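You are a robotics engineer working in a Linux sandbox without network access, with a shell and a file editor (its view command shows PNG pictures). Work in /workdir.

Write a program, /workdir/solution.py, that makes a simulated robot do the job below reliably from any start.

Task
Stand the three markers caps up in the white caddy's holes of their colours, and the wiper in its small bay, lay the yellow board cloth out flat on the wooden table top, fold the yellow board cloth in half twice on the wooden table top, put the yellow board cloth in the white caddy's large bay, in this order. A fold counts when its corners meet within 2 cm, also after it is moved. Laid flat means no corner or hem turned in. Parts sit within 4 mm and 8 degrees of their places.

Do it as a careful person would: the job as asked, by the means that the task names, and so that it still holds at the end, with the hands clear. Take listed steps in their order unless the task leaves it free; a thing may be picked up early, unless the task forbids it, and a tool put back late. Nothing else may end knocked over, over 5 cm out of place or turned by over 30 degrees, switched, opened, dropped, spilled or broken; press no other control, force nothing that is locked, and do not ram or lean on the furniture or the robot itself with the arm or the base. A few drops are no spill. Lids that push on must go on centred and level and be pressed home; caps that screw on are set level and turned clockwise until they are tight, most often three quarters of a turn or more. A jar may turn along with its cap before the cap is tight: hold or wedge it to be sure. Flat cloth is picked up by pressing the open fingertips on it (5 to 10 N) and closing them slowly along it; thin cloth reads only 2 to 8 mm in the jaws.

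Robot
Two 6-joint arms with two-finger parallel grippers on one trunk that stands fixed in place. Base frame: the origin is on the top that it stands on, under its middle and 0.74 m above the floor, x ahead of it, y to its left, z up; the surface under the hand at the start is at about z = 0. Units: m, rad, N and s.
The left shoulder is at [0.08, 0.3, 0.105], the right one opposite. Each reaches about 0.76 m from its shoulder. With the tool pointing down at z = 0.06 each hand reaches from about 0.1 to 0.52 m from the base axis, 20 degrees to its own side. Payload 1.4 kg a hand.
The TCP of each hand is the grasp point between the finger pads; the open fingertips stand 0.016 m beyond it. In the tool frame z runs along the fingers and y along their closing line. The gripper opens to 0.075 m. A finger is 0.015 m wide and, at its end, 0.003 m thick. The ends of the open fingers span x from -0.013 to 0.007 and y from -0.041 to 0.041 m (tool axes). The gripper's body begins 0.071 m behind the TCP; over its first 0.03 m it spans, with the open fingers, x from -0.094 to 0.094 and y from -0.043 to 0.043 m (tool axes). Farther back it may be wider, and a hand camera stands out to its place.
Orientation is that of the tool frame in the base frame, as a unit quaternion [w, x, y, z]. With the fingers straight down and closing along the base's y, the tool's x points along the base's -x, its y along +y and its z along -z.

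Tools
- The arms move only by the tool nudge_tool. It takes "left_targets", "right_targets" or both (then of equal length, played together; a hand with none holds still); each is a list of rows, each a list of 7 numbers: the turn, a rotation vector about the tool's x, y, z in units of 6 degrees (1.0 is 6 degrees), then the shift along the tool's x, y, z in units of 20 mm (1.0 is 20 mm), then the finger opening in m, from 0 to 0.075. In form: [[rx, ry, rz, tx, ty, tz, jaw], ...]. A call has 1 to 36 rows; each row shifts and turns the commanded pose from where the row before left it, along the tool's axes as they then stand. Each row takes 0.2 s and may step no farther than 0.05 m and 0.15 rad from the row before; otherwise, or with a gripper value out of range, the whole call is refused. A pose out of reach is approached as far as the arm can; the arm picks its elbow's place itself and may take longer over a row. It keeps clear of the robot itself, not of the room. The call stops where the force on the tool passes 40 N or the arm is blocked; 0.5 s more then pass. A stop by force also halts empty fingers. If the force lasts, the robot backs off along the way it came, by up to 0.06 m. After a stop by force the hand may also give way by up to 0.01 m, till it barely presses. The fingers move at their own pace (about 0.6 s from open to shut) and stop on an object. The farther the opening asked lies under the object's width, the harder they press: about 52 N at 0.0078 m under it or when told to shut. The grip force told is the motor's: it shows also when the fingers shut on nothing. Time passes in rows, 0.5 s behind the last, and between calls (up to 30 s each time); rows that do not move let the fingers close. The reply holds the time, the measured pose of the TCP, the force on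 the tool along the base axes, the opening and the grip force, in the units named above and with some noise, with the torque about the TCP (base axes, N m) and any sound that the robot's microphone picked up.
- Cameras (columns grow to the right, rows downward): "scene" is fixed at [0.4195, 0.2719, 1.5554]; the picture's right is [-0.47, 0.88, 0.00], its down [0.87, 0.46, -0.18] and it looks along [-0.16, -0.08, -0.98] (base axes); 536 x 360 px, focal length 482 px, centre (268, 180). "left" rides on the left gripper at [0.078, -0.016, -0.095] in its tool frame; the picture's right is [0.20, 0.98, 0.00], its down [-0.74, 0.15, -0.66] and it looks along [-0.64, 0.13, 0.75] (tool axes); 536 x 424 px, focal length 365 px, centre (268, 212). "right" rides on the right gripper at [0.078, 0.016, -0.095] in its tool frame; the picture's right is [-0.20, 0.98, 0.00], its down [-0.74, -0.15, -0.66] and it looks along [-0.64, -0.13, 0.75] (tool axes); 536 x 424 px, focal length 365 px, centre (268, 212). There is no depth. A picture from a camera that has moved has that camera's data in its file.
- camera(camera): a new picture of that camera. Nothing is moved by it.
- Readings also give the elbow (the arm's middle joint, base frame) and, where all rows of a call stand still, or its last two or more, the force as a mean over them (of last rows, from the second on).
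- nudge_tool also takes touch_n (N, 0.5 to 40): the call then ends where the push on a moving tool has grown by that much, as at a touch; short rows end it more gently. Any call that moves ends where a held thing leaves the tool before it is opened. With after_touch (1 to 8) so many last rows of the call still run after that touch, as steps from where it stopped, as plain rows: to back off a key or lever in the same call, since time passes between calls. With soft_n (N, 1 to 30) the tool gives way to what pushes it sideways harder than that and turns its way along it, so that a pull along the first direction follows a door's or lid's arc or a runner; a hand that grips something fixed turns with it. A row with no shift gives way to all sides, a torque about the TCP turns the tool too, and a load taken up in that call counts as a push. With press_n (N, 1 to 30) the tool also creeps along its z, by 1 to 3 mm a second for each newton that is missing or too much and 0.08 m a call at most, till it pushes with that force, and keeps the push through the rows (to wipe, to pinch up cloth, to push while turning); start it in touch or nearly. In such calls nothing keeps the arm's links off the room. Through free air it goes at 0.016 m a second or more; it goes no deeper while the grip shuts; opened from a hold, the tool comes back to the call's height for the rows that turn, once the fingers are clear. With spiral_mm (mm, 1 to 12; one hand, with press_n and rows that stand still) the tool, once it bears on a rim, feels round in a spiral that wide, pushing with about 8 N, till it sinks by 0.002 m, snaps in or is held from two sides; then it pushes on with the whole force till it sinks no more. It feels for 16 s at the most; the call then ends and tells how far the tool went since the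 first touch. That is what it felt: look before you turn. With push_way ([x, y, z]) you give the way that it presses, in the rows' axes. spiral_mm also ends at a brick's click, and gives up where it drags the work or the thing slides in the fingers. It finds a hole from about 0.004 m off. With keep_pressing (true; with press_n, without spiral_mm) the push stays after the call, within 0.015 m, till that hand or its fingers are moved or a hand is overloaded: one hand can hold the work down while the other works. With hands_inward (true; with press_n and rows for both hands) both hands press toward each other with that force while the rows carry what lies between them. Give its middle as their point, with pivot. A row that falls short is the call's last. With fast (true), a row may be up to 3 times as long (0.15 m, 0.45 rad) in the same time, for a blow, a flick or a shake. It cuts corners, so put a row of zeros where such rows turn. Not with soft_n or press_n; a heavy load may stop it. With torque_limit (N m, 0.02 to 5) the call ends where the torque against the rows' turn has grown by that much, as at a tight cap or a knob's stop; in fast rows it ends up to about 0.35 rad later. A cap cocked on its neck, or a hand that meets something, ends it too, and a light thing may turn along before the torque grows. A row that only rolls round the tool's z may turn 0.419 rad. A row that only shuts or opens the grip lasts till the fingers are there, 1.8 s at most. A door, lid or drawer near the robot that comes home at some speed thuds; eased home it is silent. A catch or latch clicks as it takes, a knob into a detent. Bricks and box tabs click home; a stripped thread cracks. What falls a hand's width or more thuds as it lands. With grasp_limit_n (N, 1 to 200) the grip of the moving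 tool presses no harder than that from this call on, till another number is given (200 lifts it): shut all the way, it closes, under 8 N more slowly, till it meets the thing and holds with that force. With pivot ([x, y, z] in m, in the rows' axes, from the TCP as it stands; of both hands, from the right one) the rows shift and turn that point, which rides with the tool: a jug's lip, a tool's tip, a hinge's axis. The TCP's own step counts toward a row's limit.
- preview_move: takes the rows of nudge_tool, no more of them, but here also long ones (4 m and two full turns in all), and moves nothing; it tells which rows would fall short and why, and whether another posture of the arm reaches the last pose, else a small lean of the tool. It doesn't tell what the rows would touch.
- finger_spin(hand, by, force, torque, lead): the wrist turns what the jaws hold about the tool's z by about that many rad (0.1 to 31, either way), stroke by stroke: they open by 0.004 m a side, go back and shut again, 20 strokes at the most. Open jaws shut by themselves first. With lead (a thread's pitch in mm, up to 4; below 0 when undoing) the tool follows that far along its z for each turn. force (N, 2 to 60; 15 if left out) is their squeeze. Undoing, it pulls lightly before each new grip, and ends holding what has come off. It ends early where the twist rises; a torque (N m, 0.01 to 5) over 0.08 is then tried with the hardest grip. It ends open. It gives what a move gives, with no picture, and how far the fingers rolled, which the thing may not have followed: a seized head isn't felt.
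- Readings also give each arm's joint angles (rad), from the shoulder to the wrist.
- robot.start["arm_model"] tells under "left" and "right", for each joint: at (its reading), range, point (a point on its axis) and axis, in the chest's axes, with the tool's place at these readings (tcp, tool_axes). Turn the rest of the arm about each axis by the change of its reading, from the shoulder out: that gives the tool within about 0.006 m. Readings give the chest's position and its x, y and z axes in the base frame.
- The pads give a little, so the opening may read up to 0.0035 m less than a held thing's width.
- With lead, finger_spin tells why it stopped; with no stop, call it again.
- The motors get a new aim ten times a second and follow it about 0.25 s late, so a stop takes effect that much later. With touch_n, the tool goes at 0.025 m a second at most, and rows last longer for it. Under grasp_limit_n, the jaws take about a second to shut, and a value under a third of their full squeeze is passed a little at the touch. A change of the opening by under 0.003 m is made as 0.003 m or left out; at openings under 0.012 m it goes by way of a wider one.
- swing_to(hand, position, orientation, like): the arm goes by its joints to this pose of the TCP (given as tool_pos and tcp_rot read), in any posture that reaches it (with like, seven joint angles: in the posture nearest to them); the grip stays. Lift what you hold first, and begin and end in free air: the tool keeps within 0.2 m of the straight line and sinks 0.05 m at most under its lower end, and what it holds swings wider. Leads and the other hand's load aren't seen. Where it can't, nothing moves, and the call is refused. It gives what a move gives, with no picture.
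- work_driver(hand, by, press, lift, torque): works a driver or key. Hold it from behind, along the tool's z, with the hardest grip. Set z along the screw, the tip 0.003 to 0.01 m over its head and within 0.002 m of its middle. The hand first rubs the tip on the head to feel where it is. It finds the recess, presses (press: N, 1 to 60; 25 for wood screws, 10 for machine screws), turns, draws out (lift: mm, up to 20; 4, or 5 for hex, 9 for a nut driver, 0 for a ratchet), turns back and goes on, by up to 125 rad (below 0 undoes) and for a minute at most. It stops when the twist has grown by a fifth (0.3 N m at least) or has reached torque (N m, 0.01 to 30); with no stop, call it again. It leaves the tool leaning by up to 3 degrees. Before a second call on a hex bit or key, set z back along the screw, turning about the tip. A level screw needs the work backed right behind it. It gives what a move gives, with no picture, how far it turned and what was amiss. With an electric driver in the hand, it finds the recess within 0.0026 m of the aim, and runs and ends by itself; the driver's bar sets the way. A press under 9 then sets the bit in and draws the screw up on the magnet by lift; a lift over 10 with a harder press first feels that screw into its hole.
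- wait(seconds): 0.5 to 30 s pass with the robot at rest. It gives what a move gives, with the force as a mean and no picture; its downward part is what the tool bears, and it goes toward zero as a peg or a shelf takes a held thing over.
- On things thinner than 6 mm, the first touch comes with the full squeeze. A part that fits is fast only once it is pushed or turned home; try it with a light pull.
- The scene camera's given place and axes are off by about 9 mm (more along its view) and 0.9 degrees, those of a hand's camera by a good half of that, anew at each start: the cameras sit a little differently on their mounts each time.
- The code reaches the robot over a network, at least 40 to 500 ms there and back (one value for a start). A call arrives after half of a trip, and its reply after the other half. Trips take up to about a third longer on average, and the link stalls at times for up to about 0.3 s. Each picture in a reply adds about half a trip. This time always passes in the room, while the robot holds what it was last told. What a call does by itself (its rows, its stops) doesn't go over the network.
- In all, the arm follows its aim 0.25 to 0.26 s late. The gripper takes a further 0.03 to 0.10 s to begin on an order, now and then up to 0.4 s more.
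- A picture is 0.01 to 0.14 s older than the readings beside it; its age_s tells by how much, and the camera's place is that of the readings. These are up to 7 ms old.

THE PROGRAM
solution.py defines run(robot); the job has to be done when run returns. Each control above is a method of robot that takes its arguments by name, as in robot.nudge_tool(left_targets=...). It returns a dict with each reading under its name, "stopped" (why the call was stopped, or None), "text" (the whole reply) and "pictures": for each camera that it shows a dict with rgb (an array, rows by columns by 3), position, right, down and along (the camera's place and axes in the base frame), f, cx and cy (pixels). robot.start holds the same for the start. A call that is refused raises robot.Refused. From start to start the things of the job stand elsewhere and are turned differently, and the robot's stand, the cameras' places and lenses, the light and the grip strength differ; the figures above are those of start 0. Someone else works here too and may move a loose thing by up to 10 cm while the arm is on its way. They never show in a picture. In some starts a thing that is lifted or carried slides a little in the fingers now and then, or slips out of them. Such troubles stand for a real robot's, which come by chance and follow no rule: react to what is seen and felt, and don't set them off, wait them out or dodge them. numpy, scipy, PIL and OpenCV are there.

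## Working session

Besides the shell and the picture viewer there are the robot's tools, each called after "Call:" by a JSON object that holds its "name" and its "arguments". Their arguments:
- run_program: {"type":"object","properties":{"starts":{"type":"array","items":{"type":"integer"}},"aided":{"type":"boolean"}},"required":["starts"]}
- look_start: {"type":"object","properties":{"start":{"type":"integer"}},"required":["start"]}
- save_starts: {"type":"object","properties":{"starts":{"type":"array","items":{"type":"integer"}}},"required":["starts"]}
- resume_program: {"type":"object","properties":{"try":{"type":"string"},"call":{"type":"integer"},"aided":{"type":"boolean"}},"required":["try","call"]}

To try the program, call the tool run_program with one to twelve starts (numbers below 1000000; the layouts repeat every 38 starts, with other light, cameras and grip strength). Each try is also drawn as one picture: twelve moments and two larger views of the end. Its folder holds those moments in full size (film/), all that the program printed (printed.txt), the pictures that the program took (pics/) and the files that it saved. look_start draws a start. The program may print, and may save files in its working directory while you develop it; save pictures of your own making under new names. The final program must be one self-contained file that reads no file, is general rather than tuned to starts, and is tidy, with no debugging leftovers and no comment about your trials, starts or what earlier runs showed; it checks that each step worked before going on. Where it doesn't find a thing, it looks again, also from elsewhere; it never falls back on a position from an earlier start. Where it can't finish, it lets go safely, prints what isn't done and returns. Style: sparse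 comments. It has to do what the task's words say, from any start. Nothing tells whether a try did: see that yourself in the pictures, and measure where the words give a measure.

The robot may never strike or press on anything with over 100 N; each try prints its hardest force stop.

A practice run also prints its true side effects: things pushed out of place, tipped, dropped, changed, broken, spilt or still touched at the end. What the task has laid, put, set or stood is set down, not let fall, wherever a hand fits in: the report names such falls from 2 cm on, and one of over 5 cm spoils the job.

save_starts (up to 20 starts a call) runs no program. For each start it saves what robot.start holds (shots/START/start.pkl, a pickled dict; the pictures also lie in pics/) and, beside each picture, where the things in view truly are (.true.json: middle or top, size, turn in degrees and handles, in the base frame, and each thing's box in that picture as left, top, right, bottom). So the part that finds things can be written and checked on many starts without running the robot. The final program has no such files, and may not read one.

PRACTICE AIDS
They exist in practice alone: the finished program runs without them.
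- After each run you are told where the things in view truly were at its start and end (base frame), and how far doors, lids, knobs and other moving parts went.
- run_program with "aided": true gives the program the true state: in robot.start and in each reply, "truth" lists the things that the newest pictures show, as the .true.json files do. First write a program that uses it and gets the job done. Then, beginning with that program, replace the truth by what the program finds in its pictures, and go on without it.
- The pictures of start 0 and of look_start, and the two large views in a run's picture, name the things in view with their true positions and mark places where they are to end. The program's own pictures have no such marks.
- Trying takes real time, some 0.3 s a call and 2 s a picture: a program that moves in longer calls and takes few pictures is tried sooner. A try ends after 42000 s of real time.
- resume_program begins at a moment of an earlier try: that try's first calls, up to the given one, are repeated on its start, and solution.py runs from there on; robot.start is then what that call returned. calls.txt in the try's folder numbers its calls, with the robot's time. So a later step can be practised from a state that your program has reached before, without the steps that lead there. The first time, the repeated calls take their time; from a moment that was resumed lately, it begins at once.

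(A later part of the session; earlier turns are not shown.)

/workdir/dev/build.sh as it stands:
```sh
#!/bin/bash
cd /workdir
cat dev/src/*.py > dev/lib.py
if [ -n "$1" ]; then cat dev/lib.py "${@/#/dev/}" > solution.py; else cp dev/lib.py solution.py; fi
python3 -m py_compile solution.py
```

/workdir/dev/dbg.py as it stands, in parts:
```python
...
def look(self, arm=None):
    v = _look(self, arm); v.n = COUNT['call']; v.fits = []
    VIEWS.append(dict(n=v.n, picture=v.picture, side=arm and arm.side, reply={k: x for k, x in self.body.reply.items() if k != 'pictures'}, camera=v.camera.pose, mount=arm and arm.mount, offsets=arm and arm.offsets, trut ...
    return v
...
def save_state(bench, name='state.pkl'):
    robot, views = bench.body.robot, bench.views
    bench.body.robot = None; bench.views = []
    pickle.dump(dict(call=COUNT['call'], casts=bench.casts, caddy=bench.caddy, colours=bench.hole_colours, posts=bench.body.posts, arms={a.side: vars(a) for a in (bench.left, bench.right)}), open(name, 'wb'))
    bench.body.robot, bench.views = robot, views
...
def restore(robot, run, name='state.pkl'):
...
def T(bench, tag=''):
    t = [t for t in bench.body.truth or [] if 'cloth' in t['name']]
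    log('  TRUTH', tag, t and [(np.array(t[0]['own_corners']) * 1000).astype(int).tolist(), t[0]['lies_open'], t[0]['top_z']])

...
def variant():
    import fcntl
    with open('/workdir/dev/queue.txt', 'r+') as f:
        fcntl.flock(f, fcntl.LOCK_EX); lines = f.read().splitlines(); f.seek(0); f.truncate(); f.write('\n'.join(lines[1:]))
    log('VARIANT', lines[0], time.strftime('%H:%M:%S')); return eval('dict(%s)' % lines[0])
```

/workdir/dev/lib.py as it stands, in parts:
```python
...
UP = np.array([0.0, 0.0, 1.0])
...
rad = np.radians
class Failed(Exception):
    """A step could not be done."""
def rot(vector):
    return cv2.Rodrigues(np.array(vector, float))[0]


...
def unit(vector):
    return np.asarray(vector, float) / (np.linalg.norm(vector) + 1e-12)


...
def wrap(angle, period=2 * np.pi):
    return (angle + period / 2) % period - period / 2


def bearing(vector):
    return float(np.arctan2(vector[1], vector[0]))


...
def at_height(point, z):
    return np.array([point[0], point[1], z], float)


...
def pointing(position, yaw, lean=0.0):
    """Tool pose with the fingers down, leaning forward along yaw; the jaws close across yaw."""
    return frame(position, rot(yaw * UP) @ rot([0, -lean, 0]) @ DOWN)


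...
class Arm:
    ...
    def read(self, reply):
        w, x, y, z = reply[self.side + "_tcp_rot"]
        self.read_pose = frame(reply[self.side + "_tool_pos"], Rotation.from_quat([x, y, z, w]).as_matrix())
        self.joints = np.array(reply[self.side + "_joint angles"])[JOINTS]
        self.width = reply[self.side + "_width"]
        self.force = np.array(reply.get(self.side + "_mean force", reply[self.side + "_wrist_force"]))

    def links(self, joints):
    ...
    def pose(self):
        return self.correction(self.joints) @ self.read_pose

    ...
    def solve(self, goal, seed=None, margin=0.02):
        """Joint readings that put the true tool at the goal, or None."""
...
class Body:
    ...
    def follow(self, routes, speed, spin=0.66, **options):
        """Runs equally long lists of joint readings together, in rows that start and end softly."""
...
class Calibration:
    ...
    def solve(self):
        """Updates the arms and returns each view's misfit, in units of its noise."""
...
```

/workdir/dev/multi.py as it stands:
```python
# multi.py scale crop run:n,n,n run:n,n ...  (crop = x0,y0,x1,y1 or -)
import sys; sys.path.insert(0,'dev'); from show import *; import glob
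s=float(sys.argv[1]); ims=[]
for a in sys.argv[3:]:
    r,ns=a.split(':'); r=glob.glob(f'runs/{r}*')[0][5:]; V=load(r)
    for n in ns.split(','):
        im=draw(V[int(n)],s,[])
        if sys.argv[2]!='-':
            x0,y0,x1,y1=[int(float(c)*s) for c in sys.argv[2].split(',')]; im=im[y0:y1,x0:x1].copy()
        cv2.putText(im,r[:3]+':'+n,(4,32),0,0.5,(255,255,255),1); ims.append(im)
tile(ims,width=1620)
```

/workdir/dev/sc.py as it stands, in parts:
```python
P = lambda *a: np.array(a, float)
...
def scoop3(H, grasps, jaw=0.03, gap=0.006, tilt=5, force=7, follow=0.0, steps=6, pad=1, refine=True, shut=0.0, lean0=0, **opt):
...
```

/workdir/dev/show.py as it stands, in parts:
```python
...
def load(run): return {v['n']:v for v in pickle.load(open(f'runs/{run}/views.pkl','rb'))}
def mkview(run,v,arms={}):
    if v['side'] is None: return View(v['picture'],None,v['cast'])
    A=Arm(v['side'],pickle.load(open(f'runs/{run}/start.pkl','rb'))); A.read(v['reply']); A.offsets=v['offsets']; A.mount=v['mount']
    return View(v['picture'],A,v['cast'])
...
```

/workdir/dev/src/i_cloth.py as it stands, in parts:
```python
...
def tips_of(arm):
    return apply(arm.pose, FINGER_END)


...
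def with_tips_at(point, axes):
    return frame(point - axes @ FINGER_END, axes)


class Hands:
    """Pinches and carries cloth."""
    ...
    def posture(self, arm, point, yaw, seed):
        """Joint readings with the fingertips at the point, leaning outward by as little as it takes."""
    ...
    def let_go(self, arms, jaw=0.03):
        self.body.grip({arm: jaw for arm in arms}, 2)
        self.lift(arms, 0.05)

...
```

```bash
cd /workdir; cat dev/src/h_outline.py dev/src/i_cloth.py dev/sc.py dev/exp_c10.py dev/dbg.py
```

```text
CLOTH_SIDE = 0.295
TABLE = Plan((-0.05, 0.6), (-0.25, 0.85), 0.002)


class Corner:
    """A corner of the cloth's outline: its tip, the ways that its two edges run from there, and their angle."""

    def __init__(self, tip, first, second):
        self.tip, self.edges = tip, (first, second)
        self.inward = unit(first + second)
        self.angle = float(np.arccos(np.clip(first @ second, -1, 1)))


class Outline:
    """The cloth's outline on the table, pieced together from views; the nearer camera counts for more."""

    def __init__(self, views, z=0.002):
        total, weights = 0, 1e-9
        for view in views:
            eye = view.camera.position
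            weight = (TABLE.draw(view, view.clear, z) > 0.99) / ((TABLE.x - eye[0]) ** 2 + (TABLE.y - eye[1]) ** 2 + eye[2] ** 2) ** 4
            total, weights = total + weight * TABLE.draw(view, view.likeness("yellow"), z), weights + weight
        self.known = np.float32(weights > 1e-8)
        mask = cv2.morphologyEx(np.uint8(total / weights > 0.5), cv2.MORPH_OPEN, np.ones((2, 2), np.uint8))
        contours = cv2.findContours(cv2.morphologyEx(mask, cv2.MORPH_CLOSE, np.ones((7, 7), np.uint8)),
                                    cv2.RETR_EXTERNAL, cv2.CHAIN_APPROX_NONE)[0]
        self.area, self.points, self.seen = 0.0, np.zeros((0, 3)), np.zeros(0, bool)
        if contours:
            self.trace(max(contours, key=cv2.contourArea)[:, 0], z)

    def trace(self, cells, z):
        self.area = cv2.contourArea(cells) * TABLE.step ** 2
        cells = ndimage.gaussian_filter1d(cells.astype(float), 1.0, axis=0, mode="wrap")
        closed = np.r_[cells, cells[:1]]
        lengths = np.r_[0, np.cumsum(np.linalg.norm(np.diff(closed, axis=0), axis=1))]
        cells = np.stack([np.interp(np.arange(0, lengths[-1], 1.0), lengths, column) for column in closed.T], 1)
        self.points = np.c_[TABLE.to_table(cells), np.full(len(cells), z)]
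        self.seen = sample(cv2.erode(self.known, np.ones((7, 7), np.uint8)), cells) > 0.99

    def corner(self, index, reach=0.04):
        steps = np.arange(3, int(reach / TABLE.step))
        edges = []
        for sign in (-1, 1):
            points = self.points[(index + sign * steps) % len(self.points)]
            way = np.linalg.svd(points - points.mean(0), full_matrices=False)[2][0]
            edges.append(way * np.sign(way @ (points[-1] - points[0])))
        return Corner(self.points[index], *edges)

    def tip(self, way):
        """The corner that reaches farthest this way, or None if that is not in sight."""
        if self.area < 0.001:
            return None
        index = int(np.argmax(self.points @ way))
        return self.corner(index) if self.seen[np.arange(index - 8, index + 9) % len(self.seen)].all() else None


FINGER_END = np.array([0.003, 0, TIP])
SCOOP_TILT, SCOOP_GAP = rad(2), 0.008


def tips_of(arm):
    return apply(arm.pose, FINGER_END)


def yaw_of(arm):
    """The yaw that the hand would have if it were set upright the shortest way."""
    axes = arm.pose[:3, :3]
    tilt = np.cross(axes[:, 2], -UP)
    return bearing(-rot(unit(tilt) * np.arccos(np.clip(-axes[2, 2], -1, 1))) @ axes[:, 0])


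def with_tips_at(point, axes):
    return frame(point - axes @ FINGER_END, axes)


class Hands:
    """Pinches and carries cloth."""

    def __init__(self, bench):
        self.bench, self.body = bench, bench.body

    def posture(self, arm, point, yaw, seed):
        """Joint readings with the fingertips at the point, leaning outward by as little as it takes."""
        across = np.cross(unit(at_height(point, 0) - arm.base), UP)
        for lean in rad(np.arange(0, 91, 2.5)):
            joints = arm.solve(with_tips_at(point, rot(across * lean) @ pointing(point, yaw)[:3, :3]), seed, 0.06)
            if joints is not None:
                return joints
        raise Failed(f"the {arm.side} hand cannot reach {np.round(point, 2)}")

    def carry(self, routes, speed=0.15, **options):
        """Moves the fingertips in straight lines through each arm's list of (point, yaw)."""
        stops = {arm: np.array([[*point, yaw] for point, yaw in [(tips_of(arm), yaw_of(arm))] + route]) for arm, route in routes.items()}
        counts = np.max([np.linalg.norm(np.diff(rows[:, :3], axis=0), axis=1) for rows in stops.values()], 0) // 0.03 + 1
        joints = {}
        for arm, rows in stops.items():
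            out = np.array([bearing(row[:3] - arm.base) for row in rows])
            rows[:, 3] = out + wrap(rows[:, 3] - out)
            joints[arm] = [arm.joints]
            for a, b, count in zip(rows, rows[1:], counts):
                for row in np.linspace(a, b, int(count) + 1)[1:]:
                    joints[arm].append(self.posture(arm, row[:3], row[3], joints[arm][-1]))
        return self.body.follow({arm: route[1:] for arm, route in joints.items()}, speed, **options)

    def scoop_pose(self, arm, edge, inward, depth, yaw):
        """One fingertip on the bare table before the edge, the other one on the cloth, depth behind it."""
        middle = at_height(edge + inward * (depth - SCOOP_GAP) / 2, 0)
        across = bearing(inward) + np.pi / 2
        yaw = yaw + wrap(across - yaw, np.pi)
        for lean, tilt, turn in product(rad([0, 6, -6, 12, -12, 20, -20, 30, -30]), (1, 2.5), (0, np.pi)):
            pose = with_tips_at(middle, rot(np.cross(inward, UP) * SCOOP_TILT * tilt) @ pointing(middle, yaw + turn, lean)[:3, :3])
            if arm.solve(pose) is not None and arm.solve(shifted(pose, 0.01 * UP)) is not None:
                return pose
        raise Failed(f"the {arm.side} hand cannot reach the cloth's edge")

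    def scoop(self, poses, depth, force=6):
        """Presses the open fingertips down, closes them slowly and lifts. Tells whether all hands hold cloth."""
        body = self.body
        for arm in poses:
            arm.jaw = depth + SCOOP_GAP
        body.travel({arm: arm.within_reach(shifted(pose, 0.035 * UP)) for arm, pose in poses.items()})
        body.glide({arm: [shifted(pose, 0.01 * UP), shifted(pose, -0.003 * UP)] for arm, pose in poses.items()}, 0.07)
        body.grip({arm: arm.jaw for arm in poses}, 3, press_n=force)
        level = {}
        for arm, pose in poses.items():
            roll = np.arcsin(arm.pose[2, 1]) - np.arcsin(pose[2, 1])
            level[arm] = [arm.read_pose @ frame(FINGER_END, rot([roll, 0, 0])) @ frame(-FINGER_END, np.eye(3))] * 6
        body.play(level, [1, 0.75, 0.5, 0.25, 0, 0], press_n=force)
        self.lift(poses, 0.045)
        return all(arm.width > 0.0006 for arm in poses)

    def lift(self, arms, height):
        self.carry({arm: [(tips_of(arm) + height * UP, yaw_of(arm))] for arm in arms})

    def let_go(self, arms, jaw=0.03):
        self.body.grip({arm: jaw for arm in arms}, 2)
        self.lift(arms, 0.05)

    def viewpoint(self, arm, point):
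        """A pose that has the point in the upper half of the picture, clear of the fingers."""
        out, near = bearing(point - arm.base), 0.215 - distance(point[:2], arm.base[:2])
        yaw = out - np.sign(arm.base[1]) * rad(75) * (near > 0)
        for lean in rad(np.arange(0, 60, 3)):
            pose = pointing(0.125 * UP, yaw, lean)
            eye = pose @ arm.mount
            ray = eye[:3, :3] @ [0, -0.28, 1]
            pose = shifted(pose, at_height(point - eye[:3, 3] + ray * eye[2, 3] / ray[2], 0) + max(near, 0) * heading(out))
            if arm.solve(pose, margin=0.04) is not None:
                return pose
        raise Failed(f"the {arm.side} hand cannot look at {np.round(point, 2)}")

    def look_at(self, points):
        for arm in points:
            arm.jaw = JAW_OPEN
        self.body.travel({arm: self.viewpoint(arm, point) for arm, point in points.items()})
        return [self.bench.look(arm) for arm in points]

    def find_tip(self, arm, way, near):
        """The corner of the cloth that reaches farthest this way."""
        views = []
        for _ in range(4):
            views += self.look_at({arm: near})
            outline = Outline(views)
            if outline.area < 0.001:
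                views.append(self.bench.look())
                outline = Outline(views)
            if outline.area > 0.001:
                corner = outline.tip(way)
                if corner is not None and distance(corner.tip[:2], near[:2]) < 0.09:
                    return corner
                near = outline.points[np.argmax(outline.points @ way)]
        return None
P = lambda *a: np.array(a, float)
def gap_in(v, inward):
    pose = v.arm.pose; sign = -np.sign(pose[:3, 1] @ inward)
    tip = at_height(apply(pose, finger_points(FINGERTIP * [1, 0, 1], v.width, sign)), 0.001)
    s = np.arange(-0.015, 0.03, 0.0003)
    y = sample(v.likeness('yellow'), v.camera.project(tip + 0.004 * unit(at_height(pose[:3, 0], 0)) + np.outer(s, inward)))
    return s[np.argmax(y > 0.5)], tip
def scoop3(H, grasps, jaw=0.03, gap=0.006, tilt=5, force=7, follow=0.0, steps=6, pad=1, refine=True, shut=0.0, lean0=0, **opt):
    body, bench = H.body, H.bench; poses = {}
    for arm, (edge, inward, yaw) in grasps.items():
        def pose_at(lean):
            axes = rot(np.cross(inward, UP) * rad(tilt)) @ pointing(edge, yaw, lean)[:3, :3]
            return with_tips_at(at_height(edge - inward * gap, 0) + axes[:, 1] * np.sign(axes[:, 1] @ inward) * jaw / 2, axes)
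        lean = next(l for l in rad(lean0 + np.array([0, 5, -5, 10, -10, 15, -15, 20, -20, 25, -25])) if arm.solve(shifted(pose_at(l), 0.012 * UP), margin=0.04) is not None)
        poses[arm] = pose_at(lean); arm.jaw = jaw; log('lean', np.degrees(lean))
    body.travel({arm: arm.within_reach(shifted(pose, 0.03 * UP)) for arm, pose in poses.items()})
    if refine:
        for arm, (edge, inward, yaw) in grasps.items():
            g, tip = gap_in(bench.look(arm), inward); off = (tip - edge) @ inward + g; log('off', off)
            if abs(off) < 0.012: poses[arm] = shifted(poses[arm], off * inward)
    body.glide({arm: [shifted(pose, 0.01 * UP), shifted(pose, -0.003 * UP)] for arm, pose in poses.items()}, 0.07)
    body.grip({arm: arm.jaw for arm in poses}, 2, press_n=force)
    for arm in poses: log('gap', gap_in(bench.look(arm), grasps[arm][1])[0])
    shares = np.r_[np.arange(1, steps + 1) / steps, [1] * pad]; paths = {}
    for arm, pose in poses.items():
        roll = np.arcsin(arm.pose[2, 1]) - np.arcsin(pose[2, 1])
        base = arm.read_pose @ frame(FINGER_END, rot([roll, 0, 0])) @ frame(-FINGER_END, np.eye(3))
        paths[arm] = [shifted(base, grasps[arm][1] * s * (follow + 0.001)) for s in shares]
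    body.play(paths, 1 - shares * (1 - shut / jaw), press_n=force, **opt)
    for arm in poses: bench.look(arm)
    T(bench, 'closed')
def go(bench):
    body = bench.body; L, R = bench.left, bench.right; H = Hands(bench); v = variant()
    near = {L: P(0.171, 0.273, 0), R: P(0.14, -0.01, 0)}; far = {L: P(0.459, 0.237, 0), R: P(0.419, -0.052, 0)}
    way = unit(sum(far.values()) - sum(near.values())); side = np.cross(UP, way); yaw = bearing(way)
    sgn = {L: 1, R: -1}; IN = v.pop('IN', 0)
    if IN:
        inw = {a: way for a in sgn}; yaws = end = {L: yaw - np.pi / 2, R: yaw + np.pi / 2}; inset = IN + 0.002
    else:
        inw = {a: unit(way - sgn[a] * side) for a in sgn}; inset = 0.015
        yaws = {L: yaw + rad(45), R: yaw + rad(135)}; end = {L: yaw + rad(110), R: yaw + rad(60)}
    scoop3(H, {a: (near[a] - sgn[a] * IN * side, inw[a], yaws[a]) for a in (L, R)}, tilt=4, refine=bool(IN), **v)
    H.carry({a: [(tips_of(a) + 0.04 * UP + 0.015 * way, yaws[a])] for a in sgn}); bench.look(L); bench.look(R); T(bench, 'lifted')
    def at(a, s, z): return at_height(near[a] + (far[a] - near[a]) * s - sgn[a] * inset * side, z), yaws[a] + (end[a] - yaws[a]) * min(1, s / 0.72)
    H.carry({a: [at(a, 0.25, 0.075), at(a, 0.5, 0.1), at(a, 0.72, 0.07)] + [(at_height(far[a] - sgn[a] * inset * side - way * b, z), end[a]) for b, z in ((0.028, 0.025), (0.014, 0.01))] for a in (L, R)}, 0.13)
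    T(bench, 'landed')
    H.let_go([L, R], 0.04); bench.look(L); bench.look(R); T(bench, 'fold1')
    save_state(bench)
@guarded
def run(robot):
    go(restore(robot, '024_start3'))


import pickle, traceback, time
np.set_printoptions(linewidth=200, suppress=True, precision=4)
LOG = open('log.txt', 'w'); COUNT = dict(call=0, pic=0)
def log(*a): print(*a, file=LOG, flush=True)
_call = Body.call
def call(self, tool, **k):
    r = _call(self, tool, **k); COUNT['call'] += 1
    if tool == 'camera':
        COUNT['pic'] += 1; self.truth = r.get('truth'); log(COUNT['call'], 'camera', k['camera'])
    else:
        arms = [a for a in (self.left, self.right) if a.side + '_targets' in k]
        log(COUNT['call'], 't%.1f' % r['clock'], *[f"{a.side[0]}{len(k[a.side+'_targets'])} {(a.position*1000).round(1)} w{a.width*1000:.1f} g{r[a.side+'_grasp_force']:.0f} f{a.force[2]:.0f} roll{np.degrees(a.pose[2,1]):.1f}" for a in arms], {n: v for n, v in k.items() if 'targets' not in n} or '', r['stopped'] or '', '|'.join(l for l in r['text'].splitlines() if 'sound' in l or 'short' in l))
    return r
Body.call = call
_look = Bench.look
VIEWS = []
def look(self, arm=None):
    v = _look(self, arm); v.n = COUNT['call']; v.fits = []
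    VIEWS.append(dict(n=v.n, picture=v.picture, side=arm and arm.side, reply={k: x for k, x in self.body.reply.items() if k != 'pictures'}, camera=v.camera.pose, mount=arm and arm.mount, offsets=arm and arm.offsets, truth=self.body.truth, fits=v.fits, cast=self.casts['scene' if arm is None else arm.side]))
    return v
Bench.look = look
QUIET = []
def quiet(f):
    def g(view, *a, **k):
        QUIET.append(1); r = f(view, *a, **k); QUIET.pop()
        if not QUIET: note(view, r)
        return r
    return g
def note(v, f):
    v.fits.append((f.model.__name__, f.camera.pose, f.pose, f.share))
    log('   fit', v.n, f.model.__name__, '%.2f' % f.share, f.count, (f.pose[:3, 3] * 1000).round(1), np.degrees(rotvec(f.pose[:3, :3])).round(1))
fit_caddy, held_marker = quiet(fit_caddy), quiet(held_marker)
_fit = Fit.__init__
def fit_init(self, sights, model, guess, spread, stages, pivot=None):
    _fit(self, sights, model, guess, spread, stages, pivot)
    v, c = sights[0]; self.model, self.camera = model, c
    if model is not ring_edges and hasattr(v, 'fits') and not QUIET:
        note(v, self)
Fit.__init__ = fit_init
_solve = Calibration.solve
def cal_solve(self):
    m = _solve(self); log('   cal', m.round(1), [np.degrees(a.offsets).round(1) for a in self.arms], (self.caddy[:3, 3] * 1000).round(1), len(self.tips)); return m
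Calibration.solve = cal_solve
_miss = Body.miss
def miss(self, arm, goal):
    m = _miss(self, arm, goal); log('   miss %.1f dz %.1f' % (m * 1000, (arm.position[2] - goal[2, 3]) * 1000)); return m
Body.miss = miss
def save_state(bench, name='state.pkl'):
    robot, views = bench.body.robot, bench.views
    bench.body.robot = None; bench.views = []
    pickle.dump(dict(call=COUNT['call'], casts=bench.casts, caddy=bench.caddy, colours=bench.hole_colours, posts=bench.body.posts, arms={a.side: vars(a) for a in (bench.left, bench.right)}), open(name, 'wb'))
    bench.body.robot, bench.views = robot, views
def guarded(f):
    def run(robot):
        try: f(robot)
        except Exception: print(traceback.format_exc()[-900:]); log(traceback.format_exc())
        pickle.dump(VIEWS, open('views.pkl', 'wb'))
    return run
def restore(robot, run, name='state.pkl'):
    S = pickle.load(open(f'/workdir/runs/{run}/{name}', 'rb')); now = robot.start
    first = pickle.load(open(f'/workdir/runs/{run}/start.pkl', 'rb')); pickle.dump(first, open('start.pkl', 'wb'))
    class Old: start = first
    bench = Bench(Old); bench.body.robot = robot
    for a in (bench.left, bench.right): vars(a).update(S['arms'][a.side])
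    bench.casts, bench.caddy, bench.hole_colours, bench.body.posts = S['casts'], S['caddy'], S['colours'], S['posts']
    bench.body.call('wait', seconds=0.5); COUNT['call'] = S['call']; COUNT['call'] += 1
    return bench
def restore3(robot):
    bench = restore(robot, '011_start3'); c = pickle.load(open('/workdir/dev/cal3.pkl', 'rb'))
    for a, (o, m) in zip((bench.left, bench.right), c): a.offsets, a.mount = o, m
    bench.caddy = c[2]; bench.body.posts = [at_height(p, 0.139) for p in apply(c[2], HOLES)]
    bench.casts['right'] = pickle.load(open('/workdir/runs/013_start3/views.pkl', 'rb'))[0]['cast']
    return bench
def T(bench, tag=''):
    t = [t for t in bench.body.truth or [] if 'cloth' in t['name']]
    log('  TRUTH', tag, t and [(np.array(t[0]['own_corners']) * 1000).astype(int).tolist(), t[0]['lies_open'], t[0]['top_z']])

def S(bench, tag=''):
    v = bench.look(); T(bench, tag); return v
def desc(c):
    return None if c is None else ((c.tip * 1000).astype(int)[:2], 'in', int(np.degrees(bearing(c.inward))), 'angle', int(np.degrees(c.angle)))
def again(robot, run, name='state.pkl'):
    return restore(robot, run, name)
def variant():
    import fcntl
    with open('/workdir/dev/queue.txt', 'r+') as f:
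        fcntl.flock(f, fcntl.LOCK_EX); lines = f.read().splitlines(); f.seek(0); f.truncate(); f.write('\n'.join(lines[1:]))
    log('VARIANT', lines[0], time.strftime('%H:%M:%S')); return eval('dict(%s)' % lines[0])
```

```bash
cd /workdir; ls runs | tail -5; cat runs/042_start3/log.txt | cut -c1-330 | head -30; cat dev/lastn.sh dev/last.sh dev/dry.py dev/dryrun.sh dev/show.py
```

```text
038_start3
039_start3
040_start3
041_start3
042_start3
1 t400.1 {'seconds': 0.5}  
VARIANT IN=0.04,jaw=0.03,gap=0.005,steps=6 16:25:14
lean 0.0
lean 0.0
185 t404.8 l22 [187.  244.  124.8] w29.5 g0 f1 roll4.7 r22 [191.4  -0.1 130.2] w30.7 g0 f-2 roll-3.3   left hand out of reach, approached as far as the arm can: row 18 (row 18: the arm would meet the other arm; short by 0.006 m and 0.087 rad)|right hand out of reach, approached as far as the arm can: row 18 (row 18: the arm woul
186 camera left
off -0.00047592068669346024
187 camera right
off 0.019581826806701015
188 t407.5 l11 [185.8 244.9 123.3] w29.5 g0 f-1 roll4.6 r11 [190.9  -1.3 129.4] w30.7 g0 f-2 roll-3.5  stopped in row 2 (left hand): the arm was blocked (forearm on the other arm); the commanded pose is now the measured one 
189 t408.8 l2 [185.9 245.1 119.2] w29.5 g0 f2 roll4.5 r2 [190.8  -0.7 125. ] w30.7 g0 f2 roll-3.4 {'press_n': 7}  
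190 camera left
gap -0.004800000000000002
191 camera right
gap -0.015
192 t413.1 l7 [188.8 243.6  93.8] w0.0 g45 f0 roll4.2 r7 [194.    0.5  99. ] w0.0 g45 f1 roll-3.9 {'press_n': 7}  
193 camera left
194 camera right
  TRUTH closed [[[458, 242, 1], [416, -49, 6], [135, -12, 4], [165, 274, 1]], 0.99, 0.011]
195 t416.0 l4 [200.7 243.2 125.9] w0.0 g45 f-3 roll-0.1 r4 [201.   -2.4 123.9] w0.0 g44 f-2 roll-0.4   right hand out of reach, approached as far as the arm can: row 3 (row 3: the arm would meet the other arm; short by 0.011 m and 0.035 rad)
196 camera left
197 camera right
  TRUTH lifted [[[458, 242, 1], [416, -49, 6], [135, -12, 4], [165, 274, 1]], 0.99, 0.011]
198 t418.4 l13 [200.8 243.5 125.9] w0.0 g45 f-1 roll-0.1 r13 [200.7  -3.2 124.5] w0.0 g45 f0 roll-0.3  stopped in row 1 (left hand): the arm was blocked (forearm on the other arm); the commanded pose is now the measured one 
  TRUTH landed [[[458, 242, 1], [416, -49, 6], [135, -12, 4], [165, 274, 1]], 0.99, 0.011]
199 t420.0 l2 [200.8 243.4 125.9] w40.0 g0 f-0 roll-0.2 r2 [200.5  -2.9 124.6] w40.0 g0 f-1 roll-0.3   
200 t422.0 l4 [196.7 245.  173.5] w40.0 g0 f2 roll13.7 r4 [200.5  -4.8 173. ] w40.0 g0 f0 roll-1.7   
201 camera left
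202 camera right
  TRUTH fold1 [[[458, 242, 1], [416, -49, 6], [135, -12, 4], [165, 274, 1]], 0.99, 0.011]
#!/bin/bash
# lastn.sh n scale crop [side]: logs and hand pictures of the newest n runs
cd /workdir; date; A=""; for R in $(ls runs | tail -$1); do echo $R; grep -v "camera\|seconds" runs/$R/log.txt | sed 's/{.press_n.*}/press/' | cut -c1-150; A="$A $R:$(grep "camera ${4:-left}" runs/$R/log.txt | cut -d' ' -f1 | paste -sd,)"; done
python3 dev/multi.py $2 $3 $A
#!/bin/bash
# last.sh scale [n..] : log of the newest run and its pictures
cd /workdir; date; R=$(ls runs | tail -1); echo $R; grep -v camera runs/$R/log.txt | cut -c1-170
S=$1; shift; python3 dev/show.py $R $S ${@:-$(grep camera runs/$R/log.txt | cut -d' ' -f1)}
# kinematic dry run helpers
import sys,pickle; sys.path.insert(0,'dev'); from lib import *
np.set_printoptions(linewidth=200, suppress=True, precision=3)
class Fake:
    def __init__(s): s.start=pickle.load(open('/workdir/runs/011_start3/start.pkl','rb'))
def bench0():
    b=Bench(Fake()); body=b.body
    def play(paths, openings=None, **o):
        for a,path in paths.items():
            for P in path:
                q=a.solve(P,a.joints,margin=-0.05)
                if q is None: print('   no IK',a.side,P[:3,3]); continue
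                a.joints=q
            a.read_pose=a.forward(a.joints)
        print('  rows',len(path),{a.side:(tips_of(a),np.degrees(a.joints).round(0)) for a in paths})
    body.play=play
    return b
#!/bin/bash
# dryrun.sh exp.py : kinematics only
cd /workdir; python3 - "$1" <<'PY'
import sys; sys.path.insert(0,'/workdir/dev')
from dry import *
guarded=lambda f:f; log=print; S=T=save_state=lambda *a,**k:None; desc=lambda c:c
exec(open('/workdir/dev/'+sys.argv[1]).read())
b=bench0(); b.look=lambda *a:None
Hands.find_tip=lambda s,arm,way,near: Corner(near,-heading(bearing(way)+.8),-heading(bearing(way)-.8))
if 'dry_start' in globals(): dry_start(b)
go(b)
PY
# usage: show.py run scale n1 n2 ...   (call numbers of pictures; overlays the last fit of each model)
import sys,pickle; sys.path.insert(0,'dev'); import lib; from lib import *; from ov import tile
def load(run): return {v['n']:v for v in pickle.load(open(f'runs/{run}/views.pkl','rb'))}
def mkview(run,v,arms={}):
    if v['side'] is None: return View(v['picture'],None,v['cast'])
    A=Arm(v['side'],pickle.load(open(f'runs/{run}/start.pkl','rb'))); A.read(v['reply']); A.offsets=v['offsets']; A.mount=v['mount']
    return View(v['picture'],A,v['cast'])
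def draw(v,scale,fits=None):
    rgb=v['picture']['rgb']; g=min(2.0,200/np.percentile(rgb,98))
    im=cv2.resize(np.clip(rgb*g,0,255).astype(np.uint8),None,fx=scale,fy=scale,interpolation=cv2.INTER_CUBIC if scale>1 else cv2.INTER_AREA)
    for name,cp,pose,share in {f[0]:f for f in (v['fits'] if fits is None else fits)}.values():
        cam=Camera(cp,v['picture'])
        for p in cam.project(apply(pose,getattr(lib,name)(apply(inverse(pose),cam.position))[0])):
            cv2.circle(im,tuple(np.round((p+0.5)*scale-0.5).astype(int).tolist()),1,(255,0,255),-1)
    cv2.putText(im,str(v['n']),(4,16),0,0.5,(255,255,255),1); return im
if __name__=='__main__':
    V=load(sys.argv[1]); tile([draw(V[int(n)],float(sys.argv[2])) for n in sys.argv[3:]],width=1620)
def top(run, ns, box=(0.05,0.55,-0.1,0.55), scale=2, z=0.002):
    V=load(run); vs=[mkview(run,V[n]) for n in ns]; o=Outline(vs,z); tot=0; W=1e-9
    for v in vs:
        e=v.camera.position; w=(TABLE.draw(v,v.clear,z)>0.99)/((TABLE.x-e[0])**2+(TABLE.y-e[1])**2+e[2]**2)**4
        tot=tot+w[...,None]*TABLE.draw(v,v.picture['rgb'],z); W=W+w
    im=cv2.resize(np.clip(tot/W[...,None]*1.2,0,255).astype(np.uint8),None,fx=scale,fy=scale)
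    for p,s in zip(TABLE.to_cells(o.points),o.seen): cv2.circle(im,tuple(np.round((p+.5)*scale-.5).astype(int).tolist()),0,(0,255,0) if s else (255,0,0),-1)
    a,b=(TABLE.to_cells([[box[0],box[2]],[box[1],box[3]]])*scale).astype(int)
    return np.ascontiguousarray(im[a[1]:b[1],a[0]:b[0]].transpose(1,0,2)[::-1,::-1]),o
```

```bash
cd /workdir; cat dev/exp_c9_carry.py; cat dev/exp_c5.py; python3 -c "
import pickle,json
v=pickle.load(open('runs/041_start3/views.pkl','rb'))
print(json.dumps([t for t in v[-1]['truth'] if 'cloth' in t['name']],indent=0)[:1800])
"
```

```text
P = lambda *a: np.array(a, float)
def scoop2(H, arm, edge, inward, yaw, jaw=0.03, gap=0.011, tilt=7, force=6, follow=0.01, steps=6, z=0.002):
    body, bench = H.body, H.bench
    def pose_at(edge, lean):
        axes = rot(np.cross(inward, UP) * rad(tilt)) @ pointing(edge, yaw, lean)[:3, :3]
        return with_tips_at(at_height(edge - inward * gap, 0) + axes[:, 1] * np.sign(axes[:, 1] @ inward) * jaw / 2, axes)
    lean = next(l for l in rad([0, 5, -5, 10, -10, 15, -15, 20, -20, 25, -25]) if arm.solve(shifted(pose_at(edge, l), 0.012 * UP), margin=0.04) is not None)
    pose = pose_at(edge, lean); arm.jaw = jaw; log('lean', np.degrees(lean))
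    body.travel({arm: arm.within_reach(shifted(pose, 0.035 * UP))})
    o = Outline([bench.look(arm)], z)
    rel = o.points[o.seen] - edge; near = rel[(np.abs(rel @ np.cross(UP, inward)) < 0.03) & (np.abs(rel @ inward) < 0.02)]
    if len(near): log('edge off', len(near), np.median(near @ inward)); edge = edge + inward * np.median(near @ inward)
    pose = pose_at(edge, lean)
    body.go(arm, shifted(pose, 0.01 * UP), shifted(pose, -0.003 * UP), speed=0.07)
    body.grip({arm: arm.jaw}, 2, press_n=force); bench.look(arm)
    base = arm.read_pose
    shares = np.r_[np.arange(1, steps + 1) / steps, 1]
    body.play({arm: [shifted(base, inward * s * follow) for s in shares]}, 1 - shares, press_n=force)
    bench.look(arm); T(bench, 'closed')
def go(bench):
    body = bench.body; L, R = bench.left, bench.right; H = Hands(bench); v = variant()
    if v.pop('fold', 0):
        K0, K1 = P(0.411, -0.049, 0), P(0.449, 0.239, 0)
        way = unit(K1 - K0); side = np.cross(UP, way); yaw = bearing(way) - np.pi / 2; IN = 0.07
        scoop2(H, L, K0 + IN * side, way, yaw)
        at = lambda s, z: (at_height(K0 + (K1 - K0) * s + IN * side, z), yaw)
        H.carry({L: [(tips_of(L) + 0.04 * UP + 0.02 * way, yaw), at(0.28, 0.08), at(0.5, 0.105), at(0.72, 0.08)] + [(at_height(K1 + IN * side - way * b, z), yaw) for b, z in ((0.025, 0.04), (0.012, 0.012))]}, 0.13)
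        H.let_go([L], 0.04); bench.look(L); S(bench, 'fold2'); save_state(bench, 'fold2.pkl')
        edge = K1 + IN * side; inward = -way
    else:
        edge = P(0.358, 0.1025, 0); inward = heading(rad(-93.5)); yaw = rad(-3.5)
    scoop2(H, L, edge, inward, yaw, **v)
    bay = apply(bench.caddy, LARGE_BAY); u = unit(bench.caddy[:3, 1] * np.sign(bench.caddy[1, 1])); yaw2 = bearing(u) - np.pi / 2
    H.carry({L: [(tips_of(L) + 0.03 * UP - 0.02 * inward, yaw)]}); bench.look(L); S(bench, 'lifted')
    H.carry({L: [(at_height(bay - u * 0.25, 0.04), yaw2), (at_height(bay - u * 0.13, 0.06), yaw2), (at_height(bay - u * 0.03, 0.06), yaw2)]}, 0.15); bench.look(L); S(bench, 'over rim')
    H.carry({L: [(at_height(bay + u * 0.04, 0.04), yaw2), (at_height(bay + u * 0.063, 0.018), yaw2)]}, 0.08); S(bench, 'in')
    H.let_go([L], 0.03); H.look_at({L: bay}); S(bench, 'end')
    save_state(bench); log(time.strftime('%H:%M:%S'))
@guarded
def run(robot):
    go(restore(robot, '025_start3' if robot.start['clock'] < 450 else '030_start3'))
P = lambda *a: np.array(a, float)
def go(bench):
    body = bench.body; L, R = bench.left, bench.right; H = Hands(bench)
    tip, inward = P(0.429, 0.156, 0), heading(rad(165))
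    ok = H.scoop({L: H.scoop_pose(L, tip, inward, 0.026, rad(80))}, 0.026); bench.look(L)
    if not ok and 'Fake' not in globals(): return
    save_state(bench, 'held.pkl')
    span = 0.25
    def both(x, y, z, a): return P(x, y, z) + heading(rad(a)) * span / 2, P(x, y, z) - heading(rad(a)) * span / 2
    def route(points, yl, yr): return {L: [(both(*p)[0], yl) for p in points], R: [(both(*p)[1], yr) for p in points]}
    H.carry(route([(0.32, 0.11, 0.15, 35), (0.36, 0.13, 0.3, 65), (0.42, 0.135, 0.33, 90), (0.48, 0.135, 0.29, 90)], 1.1, 0.0), 0.2); S(bench, 'hang3')
    H.carry(route([(0.48, 0.135, 0.255, 90), (0.44, 0.135, 0.24, 90), (0.22, 0.135, 0.04, 90), (0.185, 0.135, 0.012, 90)], 0.8, -0.3), 0.15); S(bench, 'laid3')
    bench.look(L); bench.look(R)
    H.let_go([L, R], 0.045); bench.look(L); bench.look(R)
    bench.park(L, R); S(bench, 'flat')
    save_state(bench)
@guarded
def run(robot):
    go(restore(robot, '021_start3'))
def dry_start(b): b.body.travel({b.right: Hands(b).posture(b.right, P(.19,.048,0.03), 0, None)})
[
{
"name": "yellow board cloth",
"centre": [
0.373,
0.106,
0.003
],
"corners": [
[
0.452,
0.243,
0.001
],
[
0.317,
0.261,
0.015
],
[
0.291,
-0.037,
0.001
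],
[
0.421,
-0.046,
0.005
]
],
"top_z": 0.017,
"own_corners": [
[
0.452,
0.243,
0.001
],
[
0.421,
-0.046,
0.005
],
[
0.433,
-0.032,
0.014
],
[
0.45,
0.234,
0.012
]
],
"lies_open": 0.5
}
]
```

```bash
cd /workdir; ls runs/042_start3 runs/042_start3/film; python3 - <<'E'
import sys; sys.path.insert(0,'dev')
from show import *
V=load('042_start3'); np.set_printoptions(precision=3,suppress=True,linewidth=200)
r=V[186]['reply']
for k in r:
    if 'joint' in k or 'elbow' in k: print(k,r[k])
for s,n in (('left',186),('right',187)):
    v=mkview('042_start3',V[n]); print(v.arm.links(v.arm.joints)[1], v.arm.pose)
E
```

```text
runs/042_start3:
calls.txt
film
film.png
log.txt
pics
printed.txt
solution.py
start.pkl
state.pkl
views.pkl

runs/042_start3/film:
00_398s.png
01_398s.png
02_398s.png
03_398s.png
04_398s.png
05_398s.png
06_420s.png
07_420s.png
08_420s.png
09_420s.png
10_424s.png
11_424s.png
left_joint angles [0.648, -0.48, 0.0, 2.183, 1.377, 1.592, -0.724]
left_elbow [-0.0209, 0.3619, 0.3389]
right_joint angles [1.208, 0.344, 0.0, 1.372, 1.367, 1.62, -0.059]
right_elbow [0.0991, -0.198, 0.3542]
left joints allow a turn about the tool's z of [0.0, -3.316]
right joints allow a turn about the tool's z of [2.094, -2.094]
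[[ 0.06   0.3    0.064]
 [ 0.076  0.288  0.105]
 [-0.021  0.362  0.339]
 [ 0.179  0.21   0.366]
 [ 0.214  0.184  0.295]
 [ 0.184  0.207  0.257]] [[-0.197  0.977  0.087  0.187]
 [ 0.98   0.199 -0.013  0.244]
 [-0.03   0.082 -0.996  0.125]
 [ 0.     0.     0.     1.   ]]
[[ 0.06  -0.3    0.064]
 [ 0.067 -0.281  0.105]
 [ 0.099 -0.198  0.353]
 [ 0.188  0.037  0.377]
 [ 0.203  0.078  0.306]
 [ 0.192  0.042  0.268]] [[-0.299 -0.952  0.062  0.191]
 [-0.954  0.3    0.006 -0.   ]
 [-0.024 -0.057 -0.998  0.13 ]
 [ 0.     0.     0.     1.   ]]
```

View /workdir/runs/042_start3/film/07_420s.png

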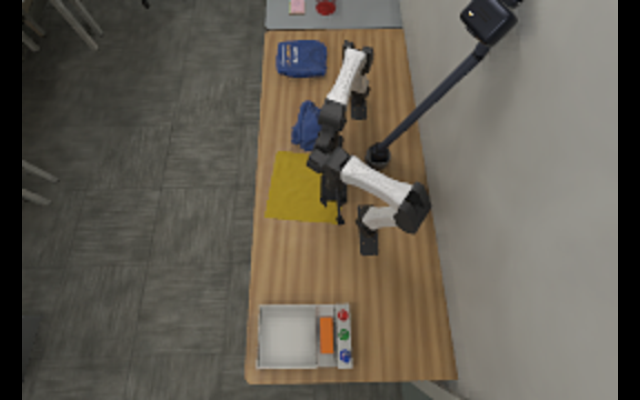

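```bash
cd /workdir
python3 - <<'E'
p='dev/src/i_cloth.py'; s=open(p).read()
a=s.index('def yaw_of'); b=s.index('def with_tips_at')
s=s[:a]+'''def tilt_of(arm):
    """The turn that takes an upright hand to this one the shortest way."""
    fingers = arm.pose[:3, 2]
    return unit(np.cross(-UP, fingers)) * np.arccos(np.clip(-fingers[2], -1, 1))


def yaw_of(arm):
    return bearing(-rot(-tilt_of(arm)) @ arm.pose[:3, 0])


def toward(way, angle):
    """The tilt that swings the fingertips this way."""
    return np.cross(way, UP) * angle


'''+s[b:]
a=s.index('    def posture'); b=s.index('    def scoop_pose')
s=s[:a]+'''    def posture(self, arm, point, yaw, tilt=np.zeros(3), seed=None):
        """Joint readings with the fingertips at the point, leaning outward by as little more as it takes."""
        out, axes = unit(at_height(point, 0) - arm.base), rot(tilt) @ pointing(point, yaw)[:3, :3]
        for lean in rad(np.arange(0, 91, 2.5)):
            joints = arm.solve(with_tips_at(point, rot(toward(out, lean)) @ axes), seed, 0.06)
            if joints is not None:
                return joints
        raise Failed(f"the {arm.side} hand cannot reach {np.round(point, 2)}")

    def carry(self, routes, speed=0.15, **options):
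        """Moves the fingertips in straight lines through each arm's list of (point, yaw) or (point, yaw, tilt)."""
        stops = {arm: np.array([np.hstack([*stop, 0, 0, 0])[:7] for stop in [(tips_of(arm), yaw_of(arm), tilt_of(arm))] + route])
                 for arm, route in routes.items()}
        counts = np.max([np.linalg.norm(np.diff(rows[:, :3], axis=0), axis=1) for rows in stops.values()], 0) // 0.03 + 1
        joints = {}
        for arm, rows in stops.items():
            out = np.array([bearing(row[:3] - arm.base) for row in rows])
            rows[:, 3] = out + wrap(rows[:, 3] - out)
            joints[arm] = [arm.joints]
            for a, b, count in zip(rows, rows[1:], counts):
                for row in np.linspace(a, b, int(count) + 1)[1:]:
                    joints[arm].append(self.posture(arm, row[:3], row[3], row[4:], joints[arm][-1]))
        return self.body.follow({arm: route[1:] for arm, route in joints.items()}, speed, **options)

'''+s[b:]
s=s.replace("self.carry({arm: [(tips_of(arm) + height * UP, yaw_of(arm))] for arm in arms})","self.carry({arm: [(tips_of(arm) + height * UP, yaw_of(arm), tilt_of(arm))] for arm in arms})")
open(p,'w').write(s)
E
cat > dev/exp_c11.py <<'E'
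def go(bench):
    body = bench.body; L, R = bench.left, bench.right; H = Hands(bench); v = variant()
    near = {L: P(0.171, 0.273, 0), R: P(0.14, -0.01, 0)}; far = {L: P(0.459, 0.237, 0), R: P(0.419, -0.052, 0)}
    if v.pop('back', 0): near, far = far, near
    way = unit(sum(far.values()) - sum(near.values())); side = unit(near[L] - near[R]); side = unit(side - way * (side @ way))
    sgn = {L: 1, R: -1}; IN = v.pop('IN'); lean = v.pop('lean'); roll = v.pop('roll', 0); short = v.pop('short', 0.012)
    yaws = {a: bearing(-sgn[a] * side) for a in sgn}; tilt = {a: toward(-sgn[a] * side, rad(lean)) for a in sgn}
    scoop3(H, {a: (near[a] - sgn[a] * IN * side, way, yaws[a]) for a in (L, R)}, tilt=4, lean0=lean, **v)
    H.carry({a: [(tips_of(a) + 0.04 * UP + 0.015 * way, yaws[a], tilt[a])] for a in sgn}); bench.look(L); bench.look(R); T(bench, 'lifted')
    def at(a, s, z): return at_height(near[a] + (far[a] - near[a]) * s - sgn[a] * (IN + 0.002) * side, z), yaws[a], tilt[a] + toward(-way, rad(roll) * s)
    H.carry({a: [at(a, 0.25, 0.075), at(a, 0.5, 0.1), at(a, 0.72, 0.07)] + [at(a, 1 - b / 0.29, z) for b, z in ((short + 0.014, 0.028), (short, 0.01))] for a in (L, R)}, 0.13)
    bench.look(L); bench.look(R); T(bench, 'landed')
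    H.let_go([L, R], 0.04); bench.look(L); bench.look(R); T(bench, 'fold1')
    save_state(bench)
@guarded
def run(robot):
    go(restore(robot, '024_start3'))
E
dev/build.sh dbg.py sc.py exp_c11.py; printf 'IN=0.045,lean=17,jaw=0.028,gap=0.005,shut=0.0025\nIN=0.03,lean=15,jaw=0.028,gap=0.005,shut=0.0025\n' > dev/queue.txt
```

```text
(no output)
```

Call:
{"name": "resume_program", "arguments": {"try": "024_start3", "call": 183, "aided": true}}

```text
start 3: the program ran to its end; ended at 430 s after 21 calls; force stops 0; side effects: none; picture: runs/043_start3/film.png
truly, at the start (base frame, m): red board marker middle [0.311, 0.286, 0.01], turned 88.0 degrees; green board marker middle [0.401, 0.379, 0.01], turned 79.0 degrees; blue board marker middle [0.386, 0.459, 0.01], turned 90.0 degrees; orange board wiper middle [0.406, 0.526, 0.015], turned -180.0 degrees; yellow board cloth middle [0.189, 0.436, 0.018], its own corners [[0.189, 0.353, 0.001], [0.083, 0.466, 0.002], [0.147, 0.486, 0.019], [0.291, 0.414, 0.001]], 29% lying open; wooden table top top [0.151, 0.035, 0.0], turned 90.0 degrees; white caddy's large bay top [0.36, 0.665, 0.005], turned 90.0 degrees; white caddy middle [0.303, 0.665, 0.025], turned 90.0 degrees; blue t-shirt middle [0.267, -0.162, 0.025], its own corners (two of the hem, then the upper outer ends) [[0.353, -0.161, 0.002], [0.269, -0.129, 0.014], [0.29, -0.261, 0.001], [0.283, -0.088, 0.001]], the middle of its top edge [0.201, -0.249, 0.003], 19% lying open; folded blue t-shirt middle [0.315, -0.532, 0.031], turned 91.0 degrees; folded blue t-shirt middle [0.307, -0.537, 0.01], turned 89.0 degrees
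truly, at the end (base frame, m): red board marker middle [0.173, 0.606, 0.072], turned 4.0 degrees; green board marker middle [0.173, 0.664, 0.072], turned -3.0 degrees; blue board marker middle [0.172, 0.727, 0.072], turned 3.0 degrees; orange board wiper middle [0.228, 0.666, 0.02], turned -90.0 degrees; yellow board cloth middle [0.368, 0.108, 0.002], its own corners [[0.454, 0.244, 0.001], [0.416, -0.046, 0.004], [0.418, -0.044, 0.005], [0.456, 0.242, 0.011]], 51% lying open; white caddy's large bay top [0.36, 0.665, 0.005], turned 90.0 degrees; blue t-shirt middle [0.267, -0.162, 0.025], its own corners (two of the hem, then the upper outer ends) [[0.353, -0.161, 0.002], [0.269, -0.129, 0.014], [0.29, -0.261, 0.001], [0.283, -0.088, 0.001]], the middle of its top edge [0.201, -0.249, 0.003], 19% lying open
```

```bash
cd /workdir; dev/lastn.sh 1 0.75 - '[lr]'
```

```text
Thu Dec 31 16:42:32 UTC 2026
043_start3
VARIANT IN=0.045,lean=17,jaw=0.028,gap=0.005,shut=0.0025 16:38:22
lean 17.0
lean 17.0
185 t405.3 l22 [171.7 229.7  85.4] w28.5 g0 f1 roll4.1 r22 [154.4  35.6  69.9] w28.1 g0 f1 roll-4.0   left hand out of reach, approached as far as the
off -0.001273930588528334
off -0.005076914927814272
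188 t409.0 l7 [173.1 227.2  16.9] w28.6 g0 f8 roll4.5 r7 [146.1  31.5  18.4] w28.1 g0 f5 roll-4.0   
189 t410.3 l2 [172.6 226.8  16.3] w28.6 g1 f9 roll4.3 r2 [146.2  31.5  18.3] w28.1 g0 f7 roll-4.0 press  
gap 0.0038999999999999937
gap 0.008099999999999996
192 t416.0 l7 [175.8 222.6  15.4] w2.3 g3 f10 roll4.6 r7 [151.7  40.4  17.6] w2.3 g3 f8 roll-5.2 press  
  TRUTH closed [[[451, 246, 1], [413, -46, 6], [133, 1, 14], [162, 263, 11]], 0.96, 0.017]
195 t418.8 l3 [188.8 222.8  46.8] w2.2 g3 f-1 roll-0.5 r3 [165.   34.1  44.2] w2.2 g2 f-1 roll0.9   
  TRUTH lifted [[[451, 246, 1], [413, -45, 6], [154, -7, 42], [177, 265, 47]], 0.93, 0.049]
198 t423.6 l13 [439.5 194.7  24.7] w2.2 g3 f-1 roll-0.5 r13 [412.2  -4.3  25.6] w2.2 g2 f0 roll0.0   
  TRUTH landed [[[454, 244, 1], [415, -45, 6], [414, -41, 23], [440, 244, 30]], 0.51, 0.03]
201 t426.5 l2 [441.3 194.   24.6] w40.2 g0 f-1 roll-0.4 r2 [412.8  -4.6  25.3] w40.2 g0 f-0 roll0.0   
202 t428.1 l3 [440.7 194.5  70.3] w40.2 g0 f-1 roll-1.0 r3 [414.4  -4.8  73.8] w40.2 g0 f-2 roll0.1   
  TRUTH fold1 [[[454, 244, 1], [416, -46, 4], [418, -44, 5], [456, 242, 11]], 0.51, 0.011]
```

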